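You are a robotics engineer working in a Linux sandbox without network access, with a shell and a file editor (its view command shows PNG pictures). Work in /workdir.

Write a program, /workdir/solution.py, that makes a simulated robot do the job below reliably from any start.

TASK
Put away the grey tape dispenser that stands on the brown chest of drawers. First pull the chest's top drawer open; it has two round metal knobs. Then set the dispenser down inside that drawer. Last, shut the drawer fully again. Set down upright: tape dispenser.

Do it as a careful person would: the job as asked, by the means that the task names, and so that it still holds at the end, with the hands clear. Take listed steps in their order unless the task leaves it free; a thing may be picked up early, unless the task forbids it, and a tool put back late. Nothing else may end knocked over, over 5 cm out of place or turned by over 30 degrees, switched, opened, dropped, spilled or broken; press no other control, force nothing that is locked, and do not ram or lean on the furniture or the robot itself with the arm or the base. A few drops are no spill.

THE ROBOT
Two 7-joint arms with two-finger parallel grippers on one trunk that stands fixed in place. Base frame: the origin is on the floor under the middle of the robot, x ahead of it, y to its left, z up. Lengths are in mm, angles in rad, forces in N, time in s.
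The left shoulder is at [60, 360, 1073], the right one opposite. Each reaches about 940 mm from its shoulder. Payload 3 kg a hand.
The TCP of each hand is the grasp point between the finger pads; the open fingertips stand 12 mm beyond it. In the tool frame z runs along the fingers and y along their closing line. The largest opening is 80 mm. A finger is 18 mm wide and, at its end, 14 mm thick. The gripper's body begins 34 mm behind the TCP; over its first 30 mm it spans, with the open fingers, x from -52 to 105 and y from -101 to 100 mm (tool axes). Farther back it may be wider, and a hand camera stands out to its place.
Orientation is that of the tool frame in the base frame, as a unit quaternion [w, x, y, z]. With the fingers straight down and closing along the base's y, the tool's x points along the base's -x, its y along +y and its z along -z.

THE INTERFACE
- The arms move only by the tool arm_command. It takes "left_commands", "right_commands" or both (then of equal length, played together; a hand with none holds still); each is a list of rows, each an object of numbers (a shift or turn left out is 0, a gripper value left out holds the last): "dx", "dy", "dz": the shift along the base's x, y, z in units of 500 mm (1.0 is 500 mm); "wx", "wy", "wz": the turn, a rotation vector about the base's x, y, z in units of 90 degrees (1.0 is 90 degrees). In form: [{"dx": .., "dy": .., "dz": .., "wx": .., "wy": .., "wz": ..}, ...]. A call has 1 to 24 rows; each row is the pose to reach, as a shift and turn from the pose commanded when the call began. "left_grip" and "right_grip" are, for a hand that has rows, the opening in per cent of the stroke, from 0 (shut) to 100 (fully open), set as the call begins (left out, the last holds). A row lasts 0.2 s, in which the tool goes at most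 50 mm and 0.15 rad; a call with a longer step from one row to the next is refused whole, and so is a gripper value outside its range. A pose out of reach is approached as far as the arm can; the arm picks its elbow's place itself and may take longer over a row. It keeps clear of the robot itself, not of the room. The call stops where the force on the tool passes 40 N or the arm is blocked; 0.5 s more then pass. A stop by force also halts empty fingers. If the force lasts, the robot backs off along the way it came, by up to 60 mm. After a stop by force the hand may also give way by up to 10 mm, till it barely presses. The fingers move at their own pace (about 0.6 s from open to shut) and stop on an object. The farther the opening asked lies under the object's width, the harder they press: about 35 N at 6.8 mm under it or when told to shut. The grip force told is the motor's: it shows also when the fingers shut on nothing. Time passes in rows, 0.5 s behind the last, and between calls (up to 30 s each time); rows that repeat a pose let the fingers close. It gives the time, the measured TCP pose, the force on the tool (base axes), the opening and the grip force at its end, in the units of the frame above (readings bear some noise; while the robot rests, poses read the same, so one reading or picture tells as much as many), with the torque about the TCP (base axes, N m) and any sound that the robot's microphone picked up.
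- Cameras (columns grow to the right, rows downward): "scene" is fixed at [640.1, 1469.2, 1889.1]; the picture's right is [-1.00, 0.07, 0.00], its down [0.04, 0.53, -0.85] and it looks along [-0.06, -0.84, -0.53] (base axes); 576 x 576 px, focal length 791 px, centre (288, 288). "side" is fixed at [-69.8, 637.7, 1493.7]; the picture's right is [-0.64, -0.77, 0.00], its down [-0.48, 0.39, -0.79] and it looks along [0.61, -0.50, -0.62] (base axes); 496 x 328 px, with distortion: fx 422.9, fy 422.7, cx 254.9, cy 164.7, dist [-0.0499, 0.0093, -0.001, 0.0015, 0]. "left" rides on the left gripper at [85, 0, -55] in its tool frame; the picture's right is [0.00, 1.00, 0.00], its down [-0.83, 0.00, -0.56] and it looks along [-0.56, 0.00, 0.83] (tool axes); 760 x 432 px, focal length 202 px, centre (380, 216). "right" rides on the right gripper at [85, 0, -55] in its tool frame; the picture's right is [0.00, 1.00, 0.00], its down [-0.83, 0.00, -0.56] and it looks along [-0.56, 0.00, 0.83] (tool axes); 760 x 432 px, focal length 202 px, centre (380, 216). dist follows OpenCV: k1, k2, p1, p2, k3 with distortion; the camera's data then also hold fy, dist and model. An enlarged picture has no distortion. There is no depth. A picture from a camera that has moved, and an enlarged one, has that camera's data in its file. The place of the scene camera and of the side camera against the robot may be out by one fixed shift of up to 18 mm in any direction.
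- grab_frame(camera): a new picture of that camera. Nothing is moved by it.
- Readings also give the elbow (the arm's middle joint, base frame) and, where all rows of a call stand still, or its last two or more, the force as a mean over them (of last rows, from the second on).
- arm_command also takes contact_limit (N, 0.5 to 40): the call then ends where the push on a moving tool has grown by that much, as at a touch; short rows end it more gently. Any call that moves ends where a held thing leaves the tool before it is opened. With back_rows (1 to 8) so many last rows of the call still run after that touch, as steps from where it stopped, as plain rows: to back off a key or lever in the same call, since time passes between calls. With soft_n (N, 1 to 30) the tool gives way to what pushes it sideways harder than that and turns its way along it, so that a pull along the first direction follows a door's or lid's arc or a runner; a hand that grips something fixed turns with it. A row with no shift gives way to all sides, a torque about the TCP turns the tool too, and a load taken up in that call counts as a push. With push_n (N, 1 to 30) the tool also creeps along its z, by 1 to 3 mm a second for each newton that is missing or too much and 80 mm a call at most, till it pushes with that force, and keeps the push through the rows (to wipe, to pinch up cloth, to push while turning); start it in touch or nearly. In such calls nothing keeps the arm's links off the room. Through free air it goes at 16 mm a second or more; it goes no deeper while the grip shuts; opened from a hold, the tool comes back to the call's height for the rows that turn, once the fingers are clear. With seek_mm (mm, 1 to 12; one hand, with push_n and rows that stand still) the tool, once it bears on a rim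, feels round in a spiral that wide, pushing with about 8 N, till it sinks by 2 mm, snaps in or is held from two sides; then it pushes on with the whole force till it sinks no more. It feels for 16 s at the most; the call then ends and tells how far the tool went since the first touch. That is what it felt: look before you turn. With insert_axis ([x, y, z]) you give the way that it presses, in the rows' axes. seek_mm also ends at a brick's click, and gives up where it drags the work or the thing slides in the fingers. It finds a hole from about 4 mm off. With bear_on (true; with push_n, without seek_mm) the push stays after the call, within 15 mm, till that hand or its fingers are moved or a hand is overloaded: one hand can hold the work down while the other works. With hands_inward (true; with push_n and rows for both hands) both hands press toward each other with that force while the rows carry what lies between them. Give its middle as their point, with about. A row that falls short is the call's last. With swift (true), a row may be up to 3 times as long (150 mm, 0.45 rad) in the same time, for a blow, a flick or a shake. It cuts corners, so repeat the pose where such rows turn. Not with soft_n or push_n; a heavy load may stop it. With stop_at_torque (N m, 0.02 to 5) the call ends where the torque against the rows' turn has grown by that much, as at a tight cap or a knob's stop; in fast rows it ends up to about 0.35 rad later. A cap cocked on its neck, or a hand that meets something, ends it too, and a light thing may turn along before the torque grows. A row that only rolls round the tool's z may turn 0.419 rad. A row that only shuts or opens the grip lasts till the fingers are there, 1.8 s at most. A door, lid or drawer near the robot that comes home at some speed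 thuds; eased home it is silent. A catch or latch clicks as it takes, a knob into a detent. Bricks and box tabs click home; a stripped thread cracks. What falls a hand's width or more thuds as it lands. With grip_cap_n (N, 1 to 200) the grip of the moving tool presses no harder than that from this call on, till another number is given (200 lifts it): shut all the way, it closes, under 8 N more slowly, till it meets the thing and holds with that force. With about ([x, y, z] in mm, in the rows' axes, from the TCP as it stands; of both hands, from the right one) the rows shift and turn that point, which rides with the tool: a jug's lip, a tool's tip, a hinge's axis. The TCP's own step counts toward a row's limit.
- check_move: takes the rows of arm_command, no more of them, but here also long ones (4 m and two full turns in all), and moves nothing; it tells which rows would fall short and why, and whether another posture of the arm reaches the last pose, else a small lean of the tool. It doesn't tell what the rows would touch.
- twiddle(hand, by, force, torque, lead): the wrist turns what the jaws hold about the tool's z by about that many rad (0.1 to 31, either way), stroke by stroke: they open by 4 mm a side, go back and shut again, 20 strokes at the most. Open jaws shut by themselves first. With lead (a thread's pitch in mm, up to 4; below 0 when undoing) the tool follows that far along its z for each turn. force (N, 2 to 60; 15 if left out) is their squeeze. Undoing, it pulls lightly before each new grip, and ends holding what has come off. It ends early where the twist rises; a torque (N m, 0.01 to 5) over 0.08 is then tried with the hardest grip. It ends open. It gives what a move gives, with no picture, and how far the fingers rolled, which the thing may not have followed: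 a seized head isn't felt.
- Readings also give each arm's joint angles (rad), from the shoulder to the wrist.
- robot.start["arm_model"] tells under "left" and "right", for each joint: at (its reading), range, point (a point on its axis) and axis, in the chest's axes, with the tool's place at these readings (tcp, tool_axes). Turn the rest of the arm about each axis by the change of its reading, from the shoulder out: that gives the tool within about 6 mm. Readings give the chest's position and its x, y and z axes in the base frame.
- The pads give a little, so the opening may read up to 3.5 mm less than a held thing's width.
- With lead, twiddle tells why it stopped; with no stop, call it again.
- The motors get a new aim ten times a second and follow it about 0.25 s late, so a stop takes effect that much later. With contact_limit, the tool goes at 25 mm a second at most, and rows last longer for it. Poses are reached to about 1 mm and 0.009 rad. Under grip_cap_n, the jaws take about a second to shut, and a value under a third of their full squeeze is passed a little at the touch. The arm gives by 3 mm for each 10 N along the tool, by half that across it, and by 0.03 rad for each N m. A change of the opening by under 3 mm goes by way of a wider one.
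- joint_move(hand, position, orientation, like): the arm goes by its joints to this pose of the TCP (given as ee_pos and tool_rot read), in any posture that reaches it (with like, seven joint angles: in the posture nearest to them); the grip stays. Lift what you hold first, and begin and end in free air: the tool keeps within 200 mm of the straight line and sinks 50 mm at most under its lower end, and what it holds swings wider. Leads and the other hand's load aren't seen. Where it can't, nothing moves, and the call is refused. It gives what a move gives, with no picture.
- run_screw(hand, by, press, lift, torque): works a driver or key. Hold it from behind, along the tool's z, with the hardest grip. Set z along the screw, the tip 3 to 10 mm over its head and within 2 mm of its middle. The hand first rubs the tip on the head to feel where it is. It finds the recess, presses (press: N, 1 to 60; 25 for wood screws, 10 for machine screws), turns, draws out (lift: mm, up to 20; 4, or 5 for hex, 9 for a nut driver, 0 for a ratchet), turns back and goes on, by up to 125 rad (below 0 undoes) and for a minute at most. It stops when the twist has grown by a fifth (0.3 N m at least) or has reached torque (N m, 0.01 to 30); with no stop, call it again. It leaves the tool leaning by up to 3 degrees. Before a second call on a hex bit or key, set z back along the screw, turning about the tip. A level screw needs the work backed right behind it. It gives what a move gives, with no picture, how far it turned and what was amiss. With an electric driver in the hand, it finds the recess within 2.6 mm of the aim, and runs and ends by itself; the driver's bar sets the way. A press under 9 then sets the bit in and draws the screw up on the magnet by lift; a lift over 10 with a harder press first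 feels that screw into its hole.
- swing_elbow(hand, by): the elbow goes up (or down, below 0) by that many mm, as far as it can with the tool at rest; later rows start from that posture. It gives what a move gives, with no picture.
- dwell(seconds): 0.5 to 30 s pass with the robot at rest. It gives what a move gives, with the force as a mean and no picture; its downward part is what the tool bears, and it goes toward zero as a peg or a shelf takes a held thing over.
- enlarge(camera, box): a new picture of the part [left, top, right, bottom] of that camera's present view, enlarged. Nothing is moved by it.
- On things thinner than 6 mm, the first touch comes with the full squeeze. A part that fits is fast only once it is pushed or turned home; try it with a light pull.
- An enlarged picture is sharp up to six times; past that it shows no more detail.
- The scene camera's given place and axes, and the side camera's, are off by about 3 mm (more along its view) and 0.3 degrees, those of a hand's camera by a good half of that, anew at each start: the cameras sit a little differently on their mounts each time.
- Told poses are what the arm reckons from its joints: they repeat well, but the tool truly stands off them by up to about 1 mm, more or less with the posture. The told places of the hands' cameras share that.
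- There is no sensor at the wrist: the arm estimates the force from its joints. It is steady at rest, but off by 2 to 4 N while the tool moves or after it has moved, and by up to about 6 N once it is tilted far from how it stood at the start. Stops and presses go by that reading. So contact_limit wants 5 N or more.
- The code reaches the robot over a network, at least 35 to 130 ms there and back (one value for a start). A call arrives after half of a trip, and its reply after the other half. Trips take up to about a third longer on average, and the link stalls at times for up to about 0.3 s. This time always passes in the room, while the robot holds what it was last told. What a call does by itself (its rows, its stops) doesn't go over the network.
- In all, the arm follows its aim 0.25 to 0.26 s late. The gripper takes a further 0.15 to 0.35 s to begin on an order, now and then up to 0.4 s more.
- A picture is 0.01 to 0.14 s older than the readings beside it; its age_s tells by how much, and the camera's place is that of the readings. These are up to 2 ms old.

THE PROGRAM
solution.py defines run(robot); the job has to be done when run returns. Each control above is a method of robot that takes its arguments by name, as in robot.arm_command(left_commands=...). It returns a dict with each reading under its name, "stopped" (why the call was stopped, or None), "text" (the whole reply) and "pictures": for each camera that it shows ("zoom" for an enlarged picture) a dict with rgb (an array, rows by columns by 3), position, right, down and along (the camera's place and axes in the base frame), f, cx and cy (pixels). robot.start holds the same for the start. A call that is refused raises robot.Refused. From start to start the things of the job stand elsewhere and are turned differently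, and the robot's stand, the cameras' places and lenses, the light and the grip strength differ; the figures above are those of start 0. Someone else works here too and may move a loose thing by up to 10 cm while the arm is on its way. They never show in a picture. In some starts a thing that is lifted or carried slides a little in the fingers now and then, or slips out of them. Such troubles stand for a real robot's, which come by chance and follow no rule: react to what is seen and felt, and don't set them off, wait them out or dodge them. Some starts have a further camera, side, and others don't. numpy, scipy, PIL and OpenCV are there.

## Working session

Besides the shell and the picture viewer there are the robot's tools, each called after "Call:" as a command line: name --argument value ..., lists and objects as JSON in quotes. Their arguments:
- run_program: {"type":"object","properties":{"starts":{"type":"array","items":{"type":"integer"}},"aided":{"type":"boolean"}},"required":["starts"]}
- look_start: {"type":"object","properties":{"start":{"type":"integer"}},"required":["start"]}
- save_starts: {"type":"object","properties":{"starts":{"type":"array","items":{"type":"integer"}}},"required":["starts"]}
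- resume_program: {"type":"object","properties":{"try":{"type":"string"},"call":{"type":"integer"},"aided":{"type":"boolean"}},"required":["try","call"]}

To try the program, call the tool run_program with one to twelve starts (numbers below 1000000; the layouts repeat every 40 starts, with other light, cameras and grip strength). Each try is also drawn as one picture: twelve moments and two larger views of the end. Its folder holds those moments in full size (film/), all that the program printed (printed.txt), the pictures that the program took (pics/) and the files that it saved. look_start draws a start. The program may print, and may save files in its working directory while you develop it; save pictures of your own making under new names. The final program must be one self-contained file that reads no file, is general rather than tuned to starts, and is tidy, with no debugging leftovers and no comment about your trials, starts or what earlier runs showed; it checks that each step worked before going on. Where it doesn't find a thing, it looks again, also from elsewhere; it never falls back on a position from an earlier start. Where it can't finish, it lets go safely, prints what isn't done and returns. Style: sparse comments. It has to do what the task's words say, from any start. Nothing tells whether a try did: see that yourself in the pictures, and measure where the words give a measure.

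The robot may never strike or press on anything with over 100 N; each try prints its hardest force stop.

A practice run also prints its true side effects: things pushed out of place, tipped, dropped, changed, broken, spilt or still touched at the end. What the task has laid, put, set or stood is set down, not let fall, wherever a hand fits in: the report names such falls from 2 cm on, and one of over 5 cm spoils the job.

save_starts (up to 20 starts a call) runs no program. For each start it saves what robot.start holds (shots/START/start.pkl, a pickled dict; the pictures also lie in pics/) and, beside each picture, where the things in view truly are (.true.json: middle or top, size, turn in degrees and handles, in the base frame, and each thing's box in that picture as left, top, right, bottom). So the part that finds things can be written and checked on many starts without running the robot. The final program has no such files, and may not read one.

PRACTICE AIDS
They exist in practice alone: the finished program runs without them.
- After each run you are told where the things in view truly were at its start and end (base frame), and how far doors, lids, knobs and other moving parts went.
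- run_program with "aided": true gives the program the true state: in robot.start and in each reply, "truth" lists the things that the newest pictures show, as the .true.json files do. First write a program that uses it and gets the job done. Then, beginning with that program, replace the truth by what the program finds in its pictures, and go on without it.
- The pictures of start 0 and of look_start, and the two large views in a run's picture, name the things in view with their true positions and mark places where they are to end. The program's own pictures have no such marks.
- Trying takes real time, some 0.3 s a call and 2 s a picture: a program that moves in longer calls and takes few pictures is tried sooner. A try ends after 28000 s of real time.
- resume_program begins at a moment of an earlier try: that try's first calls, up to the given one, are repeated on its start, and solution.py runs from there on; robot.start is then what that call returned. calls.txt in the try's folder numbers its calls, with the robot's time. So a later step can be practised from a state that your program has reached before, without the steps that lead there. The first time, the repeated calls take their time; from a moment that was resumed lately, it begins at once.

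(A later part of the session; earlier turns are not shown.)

View /tmp/a.png

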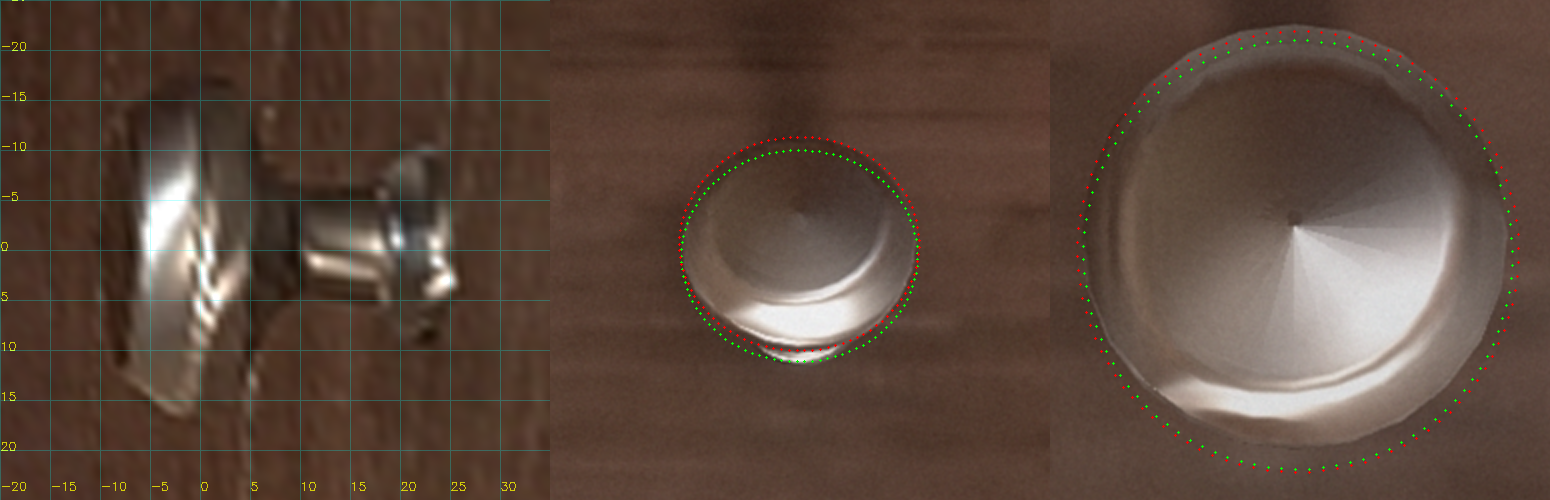

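```bash
cd /workdir; ls; ls runs; cat src/a_model.py; cat common.py
```

```text
col1.py
common.py
kin0.py
lib0.py
mont.py
pics
runs
shots
solution.py
src
start0
study1.py
study2.py
study3.py
summ.py
003_start8
004_start34
005_start17
006_start34
"""Put the tape dispenser away in the chest's top drawer and shut the drawer again."""
import itertools

import cv2
import numpy as np
from scipy import ndimage, optimize
from scipy.spatial.transform import Rotation

UP = np.array([0.0, 0.0, 1.0])
HANDS = ("left", "right")

# The chest, in its own frame: x into it from the knobs' rims, y to the left, z from the floor.
TOP_Z, TOP_FRONT, TOP_BACK, TOP_HALF = 880.0, 14.0, 449.0, 395.0
KNOB_Y, KNOB_Z, KNOB_RADIUS, KNOB_PITCH = 201.0, 769.0, 17.5, 183.0
FACE_X, FRONT_TOP = 23.0, 855.0
INSIDE_X, INSIDE_BACK, INSIDE_HALF, FLOOR_Z = 58.0, 405.0, 335.0, 715.0
LONGEST_PULL, SHORTEST_PULL = 300.0, 240.0

# The dispenser, in its own frame: x from the cutter to the roll, z up from its foot.
HALF_LENGTH, HALF_WIDTH = 75.0, 29.0
WALL = np.array([(-75, 0), (75, 0), (75, 18), (69, 30), (55, 39), (33, 50), (0, 36), (-36, 30),
                 (-50, 36), (-60, 54), (-75, 54)], float)
ROLL_AT, ROLL_RADIUS, TAPE_HALF, CUTTER = np.array([26.5, 39.0]), 32.5, 9.5, np.array([-66.0, 56.0])

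PAD = 3.0
CAMERA_AT, CAMERA_ALONG = np.array([85.0, 0.0, -55.0]), np.array([-0.56, 0.0, 0.83])


class Failure(Exception):
    pass


def unit(v):
    return v / np.linalg.norm(v, axis=-1, keepdims=True)


def turn(axis, degrees):
    return Rotation.from_rotvec(np.radians(degrees) * np.asarray(axis, float)).as_matrix()


def rotvec(matrix):
    return Rotation.from_matrix(matrix).as_rotvec()


class Pose:
    def __init__(self, p, R):
        self.p, self.R = np.array(p, float), np.array(R, float)

    def __matmul__(self, other):
        return Pose(self.p + self.R @ other.p, self.R @ other.R)

    def __add__(self, shift):
        return Pose(self.p + shift, self.R)

    def inverse(self):
        return Pose(-self.R.T @ self.p, self.R.T)

    def place(self, points):
        return np.asarray(points, float) @ self.R.T + self.p

    def local(self, points):
        return (np.asarray(points, float) - self.p) @ self.R

    def back(self, mm):
        return self + -mm * self.R[:, 2]

    def toward(self, other, part):
        R = Rotation.from_rotvec(part * rotvec(other.R @ self.R.T)).as_matrix() @ self.R
        return Pose(self.p + part * (other.p - self.p), R)

    def gap(self, other):
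        return np.linalg.norm(other.p - self.p), np.linalg.norm(rotvec(other.R @ self.R.T))

    @property
    def heading(self):
        return np.degrees(np.arctan2(self.R[1, 0], self.R[0, 0]))


def leaning(degrees, camera_ahead=False):
    """Tool axes with the fingers pointing down and so far toward +x, closing along y."""
    return turn([0, 1, 0], 180 - degrees) @ turn(UP, 180 * camera_ahead)


def hand_spheres(opening):
    spheres = [(0, y, z, r) for y in np.linspace(-82, 82, 9) for z, r in ((-54, 21), (-92, 28))]
    spheres += [(-50, y, z, 5) for y in (-14, 14) for z in (-50, -80)]
    spheres += [(94, 0, -67, 20), (60, 0, -85, 12), (0, 60, -130, 34), (0, -60, -130, 34)]
    spheres += [(0, 0, z, 46) for z in (-140, -175, -210, -250)]
    spheres += [(0, s * (opening / 2 + y), z, r) for s in (-1, 1) for y, z, r in ((6, 3, 10), (15, -22, 12))]
    return np.array(spheres, float)


class Arm:
    """Kinematics of one arm, for many postures at once."""

    def __init__(self, start, hand):
        model, origin = start["arm_model"][hand], np.array(start["chest position"])
        self.side = 1 if hand == "left" else -1
        self.at = np.array(model["at"])
        self.low, self.high = np.array(model["range"]).T
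        self.point, self.axis = np.array(model["point"]) + origin, unit(np.array(model["axis"]))
        self.cross = [np.cross(np.eye(3), a) for a in self.axis]
        self.tcp = np.array(model["tcp"]) + origin
        self.tool = Rotation.from_matrix(np.array(model["tool_axes"]).T).as_matrix()
        self.shoulder = self.point[0]

    def forward(self, q):
        R, t, points, axes = np.tile(np.eye(3), (len(q), 1, 1)), np.zeros((len(q), 3)), [], []
        for j, K in enumerate(self.cross):
            points.append(R @ self.point[j] + t)
            axes.append(R @ self.axis[j])
            d = (q[:, j] - self.at[j])[:, None, None]
            R = R @ (np.eye(3) + np.sin(d) * K + (1 - np.cos(d)) * (K @ K))
            t = points[-1] - R @ self.point[j]
        return R @ self.tcp + t, R @ self.tool, np.stack(points, 1), np.stack(axes, 1)

    def solve(self, q, p, R, rounds):
        for left in range(rounds, -1, -1):
            p0, R0, points, axes = self.forward(q)
            error = np.hstack([(p - p0) / 300, rotvec(R @ R0.transpose(0, 2, 1))])
            size = np.linalg.norm(error, axis=1)
            if not left:
                return q, size
            J = np.concatenate([np.cross(axes, p0[:, None] - points) / 300, axes], 2)
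            error *= np.minimum(1, 0.4 / (size + 1e-9))[:, None]
            step = J @ np.linalg.solve(J.transpose(0, 2, 1) @ J + 1e-3 * np.eye(6), error[..., None])
            q = np.clip(q + step[..., 0], self.low, self.high)

    def postures(self, poses, swings=(0.0,)):
        """Postures that reach the poses, and for each the index of its pose."""
        seeds = np.array([(-0.7 * s, 0.4, s, 1.7, roll, 1.0, spin) for s in swings
                          for roll in (-1.6, 0, 1.6) for spin in (-2.4, -0.8, 0.8)])
        index = np.repeat(np.arange(len(poses)), len(seeds))
        p, R = np.array([t.p for t in poses])[index], np.array([t.R for t in poses])[index]
        q, reach = np.tile(seeds, (len(poses), 1)), p - 207 * R[:, :, 2] - self.shoulder
        q[:, 0] -= self.side * np.arctan2(reach[:, 1], reach[:, 0])
        q, error = self.solve(q, p, R, 25)
        good = (error < 3e-3) & (self.slack(q) > 0)
        q, index = q[good], index[good]
        _, first = np.unique(np.column_stack([index, np.round(q / 0.3)]), axis=0, return_index=True)
        return q[first], index[first]

    def slack(self, q):
        """Room, in rad, to the joints' ends, a stretched elbow and a straight wrist."""
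        ends = np.minimum(q - self.low, self.high - q).min(1) - 0.08
        return np.minimum.reduce([ends, q[:, 3] - 0.62, np.abs(q[:, 5]) - 0.2])

    def spheres(self, q, tool_spheres):
        """Centres and radii of the tool's spheres, then of the wrist's, forearm's and elbow's."""
        p, R, points, axes = self.forward(q)
        wrist, elbow, inward = points[:, 5], points[:, 3], -self.side * axes[:, 5]
        forearm = axes[:, 4] * np.sum(axes[:, 4] * (elbow - wrist), 1, keepdims=True)
        links = [(wrist - 15 * inward, 55), (wrist + 75 * inward, 52), (wrist + 0.3 * forearm + 65 * inward, 45),
                 (wrist + 0.55 * forearm, 62), (wrist + 0.8 * forearm, 62), (elbow + 45 * axes[:, 3], 68),
                 (elbow - 45 * axes[:, 3], 68), (points[:, 2] + 0.35 * (points[:, 1] - points[:, 2]), 68)]
        tool = p[:, None] + tool_spheres[:, :3] @ R.transpose(0, 2, 1)
        centres = np.concatenate([tool, np.stack([c for c, _ in links], 1)], 1)
        return centres, np.append(tool_spheres[:, 3], [r for _, r in links])


def box_distance(points, low, high):
    d = np.maximum(np.array(low) - points, points - np.array(high))
    return np.linalg.norm(np.maximum(d, 0), axis=-1) + np.minimum(d.max(-1), 0)


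def post_distance(points, x, y, radius, top):
    side, over = np.hypot(points[..., 0] - x, points[..., 1] - y) - radius, points[..., 2] - top
    return np.hypot(np.maximum(side, 0), np.maximum(over, 0)) + np.minimum(np.maximum(side, over), 0)
import pickle,json,glob,numpy as np
def load(i):
    s=pickle.load(open(f'shots/{i}/start.pkl','rb'))
    T={}
    for f in glob.glob(f'shots/{i}/pics/*.true.json'):
        for t in json.load(open(f))['things']: T[t['name']]=t
    return s,T
def ray(p,u,v):
    d=np.array(p['along'])+np.array(p['right'])*(u-p['cx'])/p['f']+np.array(p['down'])*(v-p['cy'])/p['f']
    return d/np.linalg.norm(d)
def onz(p,u,v,z):
    d=ray(p,u,v); o=np.array(p['position']); return o+d*(z-o[2])/d[2]
def proj(p,X):
    X=np.asarray(X,float)-p['position']
    z=X@p['along']; x=X@p['right']/z; y=X@p['down']/z
    if 'dist' in p:
        k1,k2,p1,p2,k3=p['dist']; r=x*x+y*y; g=1+k1*r+k2*r*r+k3*r**3
        x,y=x*g+2*p1*x*y+p2*(r+2*x*x),y*g+p1*(r+2*y*y)+2*p2*x*y
    return np.stack([p['cx']+p['f']*x,p['cy']+p.get('fy',p['f'])*y],-1),z
def ortho(p,z,x0,x1,y0,y1,res=1.0):
    import cv2
    xs=np.arange(x1,x0,-res); ys=np.arange(y1,y0,-res)
    X=np.stack(np.broadcast_arrays(xs[:,None],ys[None,:],z),-1)
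    uv,d=proj(p,X); uv[d<1]=-10
    return cv2.remap(p['rgb'],(uv[...,0]-.5).astype('f4'),(uv[...,1]-.5).astype('f4'),cv2.INTER_CUBIC)
def chest(T):
    d=T['top supply chest drawer']; h=np.array(d['handles']); m=h.mean(0); m[2]=0
    a=-np.array(d['axis']); a/=np.linalg.norm(a); l=np.array([-a[1],a[0],0])
    return m,np.column_stack([a,l,[0,0,1]])
def loadpic(f):
    from PIL import Image
    p=json.load(open(f+'.json')); p={k:(np.array(v) if isinstance(v,list) else v) for k,v in p.items()}
    p['rgb']=np.array(Image.open(f+'.png').convert('RGB')); return p
def tri(obs):
    A=np.zeros((3,3)); b=np.zeros(3)
    for p,u,v in obs:
        d=ray(p,u,v); M=np.eye(3)-np.outer(d,d); A+=M; b+=M@p['position']
    return np.linalg.solve(A,b)
```

```bash
cd /workdir; cat lib0.py; cat solution.py | tail -80; cat mont.py; cat shots/0/pics/000_scene.true.json | head -120
```

```text
import numpy as np, pickle, time
from scipy.spatial.transform import Rotation as Rot
UP=np.array([0,0,1.])
class Bot:
    def __init__(s,robot):
        s.r=robot; s.last=robot.start; s.n=0; s.saved=[]
    def pose(s,h):
        q=s.last[h+'_tool_rot']
        return np.array(s.last[h+'_ee_pos']),Rot.from_quat([*q[1:],q[0]]).as_matrix()
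    def show(s,h,tag=''):
        L=s.last
        print(tag,L['clock'],L[h+'_ee_pos'],'F',L[h+'_force'],'M',L[h+'_moment'],'open',L[h+'_opening'],L[h+'_finger_force'],'q',L[h+'_joint angles'],L['stopped'],list(L.get('pictures',{})))
    def line(s,h,p,R=None,step=40,turn=.12,grip=None,hold=0,**kw):
        while True:
            p0,R0=s.pose(h)
            if R is None: R=R0
            d=np.asarray(p)-p0; w=Rot.from_matrix(R@R0.T).as_rotvec()
            n=max(1,int(np.ceil(max(np.linalg.norm(d)/step,np.linalg.norm(w)/turn))))
            rows=[dict(zip(('dx','dy','dz','wx','wy','wz'),map(float,[*(d*k/n/500),*(w*k/n/(np.pi/2))]))) for k in range(1,min(n,24-hold)+1)]
            rows+=[rows[-1]]*hold
            a={h+'_commands':rows,**kw}
            if grip is not None: a[h+'_grip']=grip
            t=time.time()
            s.last=s.r.arm_command(**a); s.show(h,'line %.1fs'%(time.time()-t))
            if n<=24-hold or s.last['stopped']: return s.last
    def grip(s,h,g,**kw):
        s.last=s.r.arm_command(**{h+'_commands':[{}]*1,h+'_grip':g},**kw); s.show(h,'grip'); return s.last
    def snap(s,cam,tag,box=None):
        r=s.r.grab_frame(camera=cam) if box is None else s.r.enlarge(camera=cam,box=[float(b) for b in box])
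        p=r['pictures'][cam if box is None else 'zoom']
        print('snap',tag,p['rgb'].shape,p['f'],p['cx'],p['cy'])
        s.saved.append((tag,dict(p),r.get('truth'))); pickle.dump(s.saved,open('snaps.pkl','wb'))
        return p
def proj(p,X):
    X=np.asarray(X,float)-p['position']; z=X@p['along']
    return np.stack([p['cx']+p['f']*(X@p['right'])/z,p['cy']+p['f']*(X@p['down'])/z],-1)
def frame(z,y):
    return np.column_stack([np.cross(y,z),y,z])
def tilted(a,deg):
    t=np.radians(deg); return frame(a*np.sin(t)-UP*np.cos(t),np.cross(UP,a))
def truth(r,name):
    return [t for t in r['truth'] if t['name']==name][0]
import numpy as np, pickle, time
from scipy.spatial.transform import Rotation as Rot
UP=np.array([0,0,1.])
class Bot:
    def __init__(s,robot):
        s.r=robot; s.last=robot.start; s.n=0; s.saved=[]
    def pose(s,h):
        q=s.last[h+'_tool_rot']
        return np.array(s.last[h+'_ee_pos']),Rot.from_quat([*q[1:],q[0]]).as_matrix()
    def show(s,h,tag=''):
        L=s.last
        print(tag,L['clock'],L[h+'_ee_pos'],'F',L[h+'_force'],'M',L[h+'_moment'],'open',L[h+'_opening'],L[h+'_finger_force'],'q',L[h+'_joint angles'],L['stopped'],list(L.get('pictures',{})))
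    def line(s,h,p,R=None,step=40,turn=.12,grip=None,hold=0,**kw):
        while True:
            p0,R0=s.pose(h)
            if R is None: R=R0
            d=np.asarray(p)-p0; w=Rot.from_matrix(R@R0.T).as_rotvec()
            n=max(1,int(np.ceil(max(np.linalg.norm(d)/step,np.linalg.norm(w)/turn))))
            rows=[dict(zip(('dx','dy','dz','wx','wy','wz'),map(float,[*(d*k/n/500),*(w*k/n/(np.pi/2))]))) for k in range(1,min(n,24-hold)+1)]
            rows+=[rows[-1]]*hold
            a={h+'_commands':rows,**kw}
            if grip is not None: a[h+'_grip']=grip
            t=time.time()
            s.last=s.r.arm_command(**a); s.show(h,'line %.1fs'%(time.time()-t))
            if n<=24-hold or s.last['stopped']: return s.last
    def grip(s,h,g,**kw):
        s.last=s.r.arm_command(**{h+'_commands':[{}]*1,h+'_grip':g},**kw); s.show(h,'grip'); return s.last
    def snap(s,cam,tag,box=None):
        r=s.r.grab_frame(camera=cam) if box is None else s.r.enlarge(camera=cam,box=[float(b) for b in box])
        p=r['pictures'][cam if box is None else 'zoom']
        print('snap',tag,p['rgb'].shape,p['f'],p['cx'],p['cy'])
        s.saved.append((tag,dict(p),r.get('truth'))); pickle.dump(s.saved,open('snaps.pkl','wb'))
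        return p
def proj(p,X):
    X=np.asarray(X,float)-p['position']; z=X@p['along']
    return np.stack([p['cx']+p['f']*(X@p['right'])/z,p['cy']+p['f']*(X@p['down'])/z],-1)
def frame(z,y):
    return np.column_stack([np.cross(y,z),y,z])
def tilted(a,deg):
    t=np.radians(deg); return frame(a*np.sin(t)-UP*np.cos(t),np.cross(UP,a))
def truth(r,name):
    return [t for t in r['truth'] if t['name']==name][0]
def run(robot):
    b=Bot(robot); h='right'; b.show=lambda *a:None
    t=truth(robot.start,'tape dispenser')
    b.line('left',[350,450,1200])
    def tr():
        return truth(robot.grab_frame(camera=h),'tape dispenser')
    def mom():
        r=[robot.dwell(seconds=.5) for _ in range(8)]
        return np.mean([x[h+'_moment'] for x in r],0),np.mean([x[h+'_mean force'] for x in r],0)
    for lean,px,pz,caps in [(0,10,38,(200,12,8)),(-30,22,39.5,(200,18,14,11)),(25,10,39,(200,12))]:
        c=np.array(t['centre']); c[2]=880; yaw=np.radians(t['yaw']); e=np.array([np.cos(yaw),np.sin(yaw),0]); n=np.cross(UP,e)
        R=tilted(-e,-lean); g=c+e*px+UP*pz-3*R[:,2]
        b.line(h,g+UP*70,R,grip=100); b.line(h,g+UP*20,R)
        r=b.line(h,g,R,contact_limit=8); print(lean,px,pz,r['stopped'],(np.array(r[h+'_ee_pos'])-g).round(1))
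        m0,f0=mom()
        b.grip(h,0,grip_cap_n=200)
        b.line(h,g+UP*25,R,step=10)
        m1,f1=mom(); print('com',px+((m1-m0)@n)/-(f1-f0)[2]*1000,(f1-f0).round(1))
        for cap in caps:
            b.last=robot.arm_command(right_commands=[{}]*10,right_grip=0,grip_cap_n=cap)
            x=tr(); print(cap,b.last[h+'_finger_force'],b.last[h+'_opening'],x['centre'],x['tilt'],x['foot_top_z'])
        b.line(h,g,R,step=10,contact_limit=14); b.grip(h,100); b.line(h,g+UP*70); t=tr()
import sys
from PIL import Image, ImageDraw
out=sys.argv[1]; cols=int(sys.argv[2]); fs=sys.argv[3:]
ims=[Image.open(f).convert('RGB') for f in fs]
w=max(i.width for i in ims); h=max(i.height for i in ims)
M=Image.new('RGB',(w*cols,h*((len(ims)+cols-1)//cols)))
for k,(i,f) in enumerate(zip(ims,fs)):
    ImageDraw.Draw(i).text((4,4),'/'.join(f.split('/')[-3:]),fill='yellow'); M.paste(i,(k%cols*w,k//cols*h))
M.save(out)
{"time_s": 0.0, "things": [{"name": "top supply chest drawer", "centre": [705.0, -50.0, 749.0], "handles": [[535.0, 151.0, 769.0], [535.0, -251.0, 769.0]], "moves": "slides", "axis": [-1.0, 0.0, 0.0], "now": 0.0, "shut_open": [0.0, 343.0], "box": [273, 290, 293, 489]}, {"name": "tape dispenser", "centre": [750.0, -116.0, 916.0], "size": [150.0, 58.0, 72.0], "yaw": 57.0, "tilt": 0, "foot_top_z": [880.0, 952.0], "box": [160, 255, 216, 308]}, {"name": "mug", "centre": [697.0, 163.0, 927.0], "size": [116.0, 78.0, 95.0], "yaw": -160.0, "tilt": 0, "foot_top_z": [880.0, 975.0], "handles": [[647.0, 145.0, 935.0]], "box": [180, 315, 237, 375]}, {"name": "folded cleaning cloth", "centre": [777.0, -320.0, 890.0], "size": [161.0, 168.0, 20.0], "yaw": -90.0, "tilt": 0, "foot_top_z": [879.0, 901.0], "box": [146, 228, 214, 265]}, {"name": "hole punch lever", "centre": [870.0, 33.0, 938.0],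 "handles": [[870.0, 6.0, 952.0]], "moves": "turns", "axis": [1.0, 0.0, 0.0], "pivot": [870.0, 72.0, 914.0], "now": -0.0, "shut_open": [0.0, 16.0], "box": [103, 292, 155, 327]}, {"name": "hole punch", "centre": [870.0, 43.0, 899.0], "size": [115.0, 105.0, 38.0], "yaw": 0.0, "tilt": 0, "foot_top_z": [880.0, 918.0], "box": [102, 312, 160, 347]}]}
```

```bash
cd /workdir; python mont.py /tmp/m1.png 3 shots/{0,1,9,18,26,27}/pics/000_scene.png; python mont.py /tmp/m2.png 2 shots/{0,1,9,18}/pics/000_{left,right}.png; cat summ.py; python summ.py 2>&1 | head -50
```

```text
import pickle,json,glob,sys,os
for i in range(40):
    if not os.path.exists(f'shots/{i}/start.pkl'): continue
    s=pickle.load(open(f'shots/{i}/start.pkl','rb'))
    T={}
    for f in glob.glob(f'shots/{i}/pics/*.true.json'):
        for t in json.load(open(f))['things']: T[t['name']]=t
    print(i,'cams',list(s['pictures']),'L',s['left_ee_pos'],'R',s['right_ee_pos'],'chest',s['chest position'], 'scene',s['pictures']['scene']['position'])
    for n,t in T.items():
        print('    ',n,{k:v for k,v in t.items() if k not in('name','box','moves','now','tilt')})
0 cams ['scene', 'right', 'left', 'side'] L [601.1, 284.8, 1114.8] R [505.4, -176.1, 1099.3] chest [-0.0, 0.0, 1072.9] scene [ 640.1 1469.2 1889.1]
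     top supply chest drawer {'centre': [705.0, -50.0, 749.0], 'handles': [[535.0, 151.0, 769.0], [535.0, -251.0, 769.0]], 'axis': [-1.0, 0.0, 0.0], 'shut_open': [0.0, 343.0]}
     tape dispenser {'centre': [750.0, -116.0, 916.0], 'size': [150.0, 58.0, 72.0], 'yaw': 57.0, 'foot_top_z': [880.0, 952.0]}
     mug {'centre': [697.0, 163.0, 927.0], 'size': [116.0, 78.0, 95.0], 'yaw': -160.0, 'foot_top_z': [880.0, 975.0], 'handles': [[647.0, 145.0, 935.0]]}
     folded cleaning cloth {'centre': [777.0, -320.0, 890.0], 'size': [161.0, 168.0, 20.0], 'yaw': -90.0, 'foot_top_z': [879.0, 901.0]}
     hole punch lever {'centre': [870.0, 33.0, 938.0], 'handles': [[870.0, 6.0, 952.0]], 'axis': [1.0, 0.0, 0.0], 'pivot': [870.0, 72.0, 914.0], 'shut_open': [0.0, 16.0]}
     hole punch {'centre': [870.0, 43.0, 899.0], 'size': [115.0, 105.0, 38.0], 'yaw': 0.0, 'foot_top_z': [880.0, 918.0]}
1 cams ['scene', 'right', 'left', 'side'] L [644.2, 155.8, 1118.7] R [532.8, -310.8, 1119.4] chest [-0.1, -0.1, 1073.1] scene [1218.1 -566.9 1711.7]
     top supply chest drawer {'centre': [888.0, -32.0, 749.0], 'handles': [[625.0, -10.0, 769.0], [909.0, -294.0, 769.0]], 'axis': [-0.71, -0.71, 0.0], 'shut_open': [0.0, 343.0]}
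     tape dispenser {'centre': [887.0, -59.0, 916.0], 'size': [150.0, 58.0, 72.0], 'yaw': 120.0, 'foot_top_z': [880.0, 952.0]}
     mug {'centre': [730.0, 115.0, 927.0], 'size': [116.0, 78.0, 95.0], 'yaw': -115.0, 'foot_top_z': [880.0, 975.0], 'handles': [[707.0, 66.0, 935.0]]}
     hole punch lever {'centre': [944.0, 145.0, 938.0], 'handles': [[963.0, 126.0, 952.0]], 'axis': [0.71, 0.71, 0.0], 'pivot': [916.0, 172.0, 914.0], 'shut_open': [0.0, 16.0]}
     hole punch {'centre': [937.0, 152.0, 899.0], 'size': [115.0, 105.0, 38.0], 'yaw': 45.0, 'foot_top_z': [880.0, 918.0]}
2 cams ['scene', 'right', 'left', 'side'] L [635.3, 266.3, 1110.0] R [456.5, -259.4, 1134.4] chest [-0.1, -0.0, 1073.1] scene [ 131.2 -843.3 1524.9]
     top supply chest drawer {'centre': [755.0, -100.0, 749.0], 'handles': [[585.0, 101.0, 769.0], [585.0, -301.0, 769.0]], 'axis': [-1.0, 0.0, 0.0], 'shut_open': [0.0, 343.0]}
     tape dispenser {'centre': [751.0, -163.0, 916.0], 'size': [150.0, 58.0, 72.0], 'yaw': -33.0, 'foot_top_z': [880.0, 952.0]}
     mug {'centre': [747.0, 131.0, 927.0], 'size': [116.0, 78.0, 95.0], 'yaw': -160.0, 'foot_top_z': [880.0, 975.0], 'handles': [[697.0, 113.0, 935.0]]}
     hole punch lever {'centre': [920.0, 0.0, 938.0], 'handles': [[920.0, -27.0, 952.0]], 'axis': [1.0, 0.0, 0.0], 'pivot': [920.0, 39.0, 914.0], 'shut_open': [0.0, 16.0]}
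     hole punch {'centre': [920.0, 10.0, 899.0], 'size': [115.0, 105.0, 38.0], 'yaw': 0.0, 'foot_top_z': [880.0, 918.0]}
3 cams ['scene', 'right', 'left', 'side'] L [626.3, 292.6, 1130.4] R [637.6, -279.4, 1109.0] chest [-0.0, 0.2, 1073.1] scene [ 300.1  740.  1600.5]
     top supply chest drawer {'centre': [705.0, -50.0, 749.0], 'handles': [[535.0, 151.0, 769.0], [535.0, -251.0, 769.0]], 'axis': [-1.0, 0.0, 0.0], 'shut_open': [0.0, 343.0]}
     tape dispenser {'centre': [732.0, -154.0, 916.0], 'size': [150.0, 58.0, 72.0], 'yaw': 3.0, 'foot_top_z': [880.0, 952.0]}
     mug {'centre': [639.0, 270.0, 927.0], 'size': [116.0, 78.0, 95.0], 'yaw': -160.0, 'foot_top_z': [880.0, 975.0], 'handles': [[589.0, 252.0, 935.0]]}
     folded cleaning cloth {'centre': [777.0, -320.0, 890.0], 'size': [161.0, 168.0, 20.0], 'yaw': -90.0, 'foot_top_z': [879.0, 901.0]}
     hole punch lever {'centre': [812.0, 140.0, 938.0], 'handles': [[812.0, 113.0, 952.0]], 'axis': [1.0, 0.0, 0.0], 'pivot': [812.0, 179.0, 914.0], 'shut_open': [0.0, 16.0]}
     hole punch {'centre': [812.0, 150.0, 899.0], 'size': [115.0, 105.0, 38.0], 'yaw': 0.0, 'foot_top_z': [880.0, 918.0]}
4 cams ['scene', 'right', 'left', 'side'] L [633.1, 288.7, 1086.6] R [630.3, -234.2, 1096.7] chest [0.0, 0.1, 1073.0] scene [1030.1 -990.5 1829.4]
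     top supply chest drawer {'centre': [817.0, 110.0, 749.0], 'handles': [[554.0, 131.0, 769.0], [839.0, -153.0, 769.0]], 'axis': [-0.71, -0.71, 0.0], 'shut_open': [0.0, 343.0]}
     tape dispenser {'centre': [878.0, 44.0, 916.0], 'size': [150.0, 58.0, 72.0], 'yaw': -139.0, 'foot_top_z': [880.0, 952.0]}
     mug {'centre': [608.0, 307.0, 927.0], 'size': [116.0, 78.0, 95.0], 'yaw': -115.0, 'foot_top_z': [880.0, 975.0], 'handles': [[585.0, 259.0, 935.0]]}
     hole punch lever {'centre': [823.0, 337.0, 938.0], 'handles': [[841.0, 318.0, 952.0]], 'axis': [0.71, 0.71, 0.0], 'pivot': [795.0, 365.0, 914.0], 'shut_open': [0.0, 16.0]}
     hole punch {'centre': [815.0, 344.0, 899.0], 'size': [115.0, 105.0, 38.0], 'yaw': 45.0, 'foot_top_z': [880.0, 918.0]}
5 cams ['scene', 'right', 'left', 'side'] L [486.6, 240.6, 1160.9] R [630.1, -148.4, 1146.2] chest [-0.2, 0.0, 1073.0] scene [ 850.5 -839.7 1534.3]
     top supply chest drawer {'centre': [817.0, 110.0, 749.0], 'handles': [[554.0, 131.0, 769.0], [839.0, -153.0, 769.0]], 'axis': [-0.71, -0.71, 0.0], 'shut_open': [0.0, 343.0]}
     tape dispenser {'centre': [948.0, 206.0, 916.0], 'size': [150.0, 58.0, 72.0], 'yaw': -161.0, 'foot_top_z': [880.0, 952.0]}
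     mug {'centre': [630.0, 375.0, 927.0], 'size': [116.0, 78.0, 95.0], 'yaw': -115.0, 'foot_top_z': [880.0, 975.0], 'handles': [[608.0, 327.0, 935.0]]}
6 cams ['scene', 'right', 'left', 'side'] L [526.0, 306.1, 1159.2] R [534.2, -196.0, 1164.9] chest [0.0, -0.0, 1073.0] scene [1206.7 -705.9 1496.4]
     top supply chest drawer {'centre': [888.0, 110.0, 749.0], 'handles': [[625.0, 131.0, 769.0], [909.0, -153.0, 769.0]], 'axis': [-0.71, -0.71, 0.0], 'shut_open': [0.0, 343.0]}
     tape dispenser {'centre': [834.0, 74.0, 916.0], 'size': [150.0, 58.0, 72.0], 'yaw': -23.0, 'foot_top_z': [880.0, 952.0]}
     mug {'centre': [747.0, 239.0, 927.0], 'size': [116.0, 78.0, 95.0], 'yaw': -115.0, 'foot_top_z': [880.0, 975.0], 'handles': [[724.0, 190.0, 935.0]]}
7 cams ['scene', 'right', 'left', 'side'] L [365.7, 486.4, 1140.0] R [483.8, 41.5, 1135.4] chest [0.2, 0.1, 1073.0] scene [1039.8   65.4 1736.8]
     top supply chest drawer {'centre': [550.0, 655.0, 749.0], 'handles': [[349.0, 485.0, 769.0], [751.0, 485.0, 769.0]], 'axis': [0.0, -1.0, 0.0], 'shut_open': [0.0, 343.0]}
     tape dispenser {'centre': [573.0, 653.0, 916.0], 'size': [150.0, 58.0, 72.0], 'yaw': 119.0, 'foot_top_z': [880.0, 952.0]}
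     mug {'centre': [281.0, 647.0, 927.0], 'size': [116.0, 78.0, 95.0], 'yaw': -70.0, 'foot_top_z': [880.0, 975.0], 'handles': [[299.0, 597.0, 935.0]]}
     hole punch lever {'centre': [411.0, 820.0, 938.0], 'handles': [[438.0, 820.0, 952.0]], 'axis': [0.0, 1.0, 0.0], 'pivot': [372.0, 820.0, 914.0], 'shut_open': [0.0, 16.0]}
     hole punch {'centre': [401.0, 820.0, 899.0], 'size': [115.0, 105.0, 38.0], 'yaw': 90.0, 'foot_top_z': [880.0, 918.0]}
8 cams ['scene', 'right', 'left', 'side'] L [480.5, 293.7, 1155.5] R [628.1, -179.5, 1108.5] chest [0.0, 0.2, 1073.0] scene [ 229.9 -806.8 1566.7]
     top supply chest drawer {'centre': [805.0, -50.0, 749.0], 'handles': [[635.0, 151.0, 769.0], [635.0, -251.0, 769.0]], 'axis': [-1.0, 0.0, 0.0], 'shut_open': [0.0, 343.0]}
     tape dispenser {'centre': [861.0, -65.0, 916.0], 'size': [150.0, 58.0, 72.0], 'yaw': 178.0, 'foot_top_z': [880.0, 952.0]}
     folded cleaning cloth {'centre': [877.0, -320.0, 890.0], 'size': [161.0, 168.0, 20.0], 'yaw': -90.0, 'foot_top_z': [879.0, 901.0]}
```

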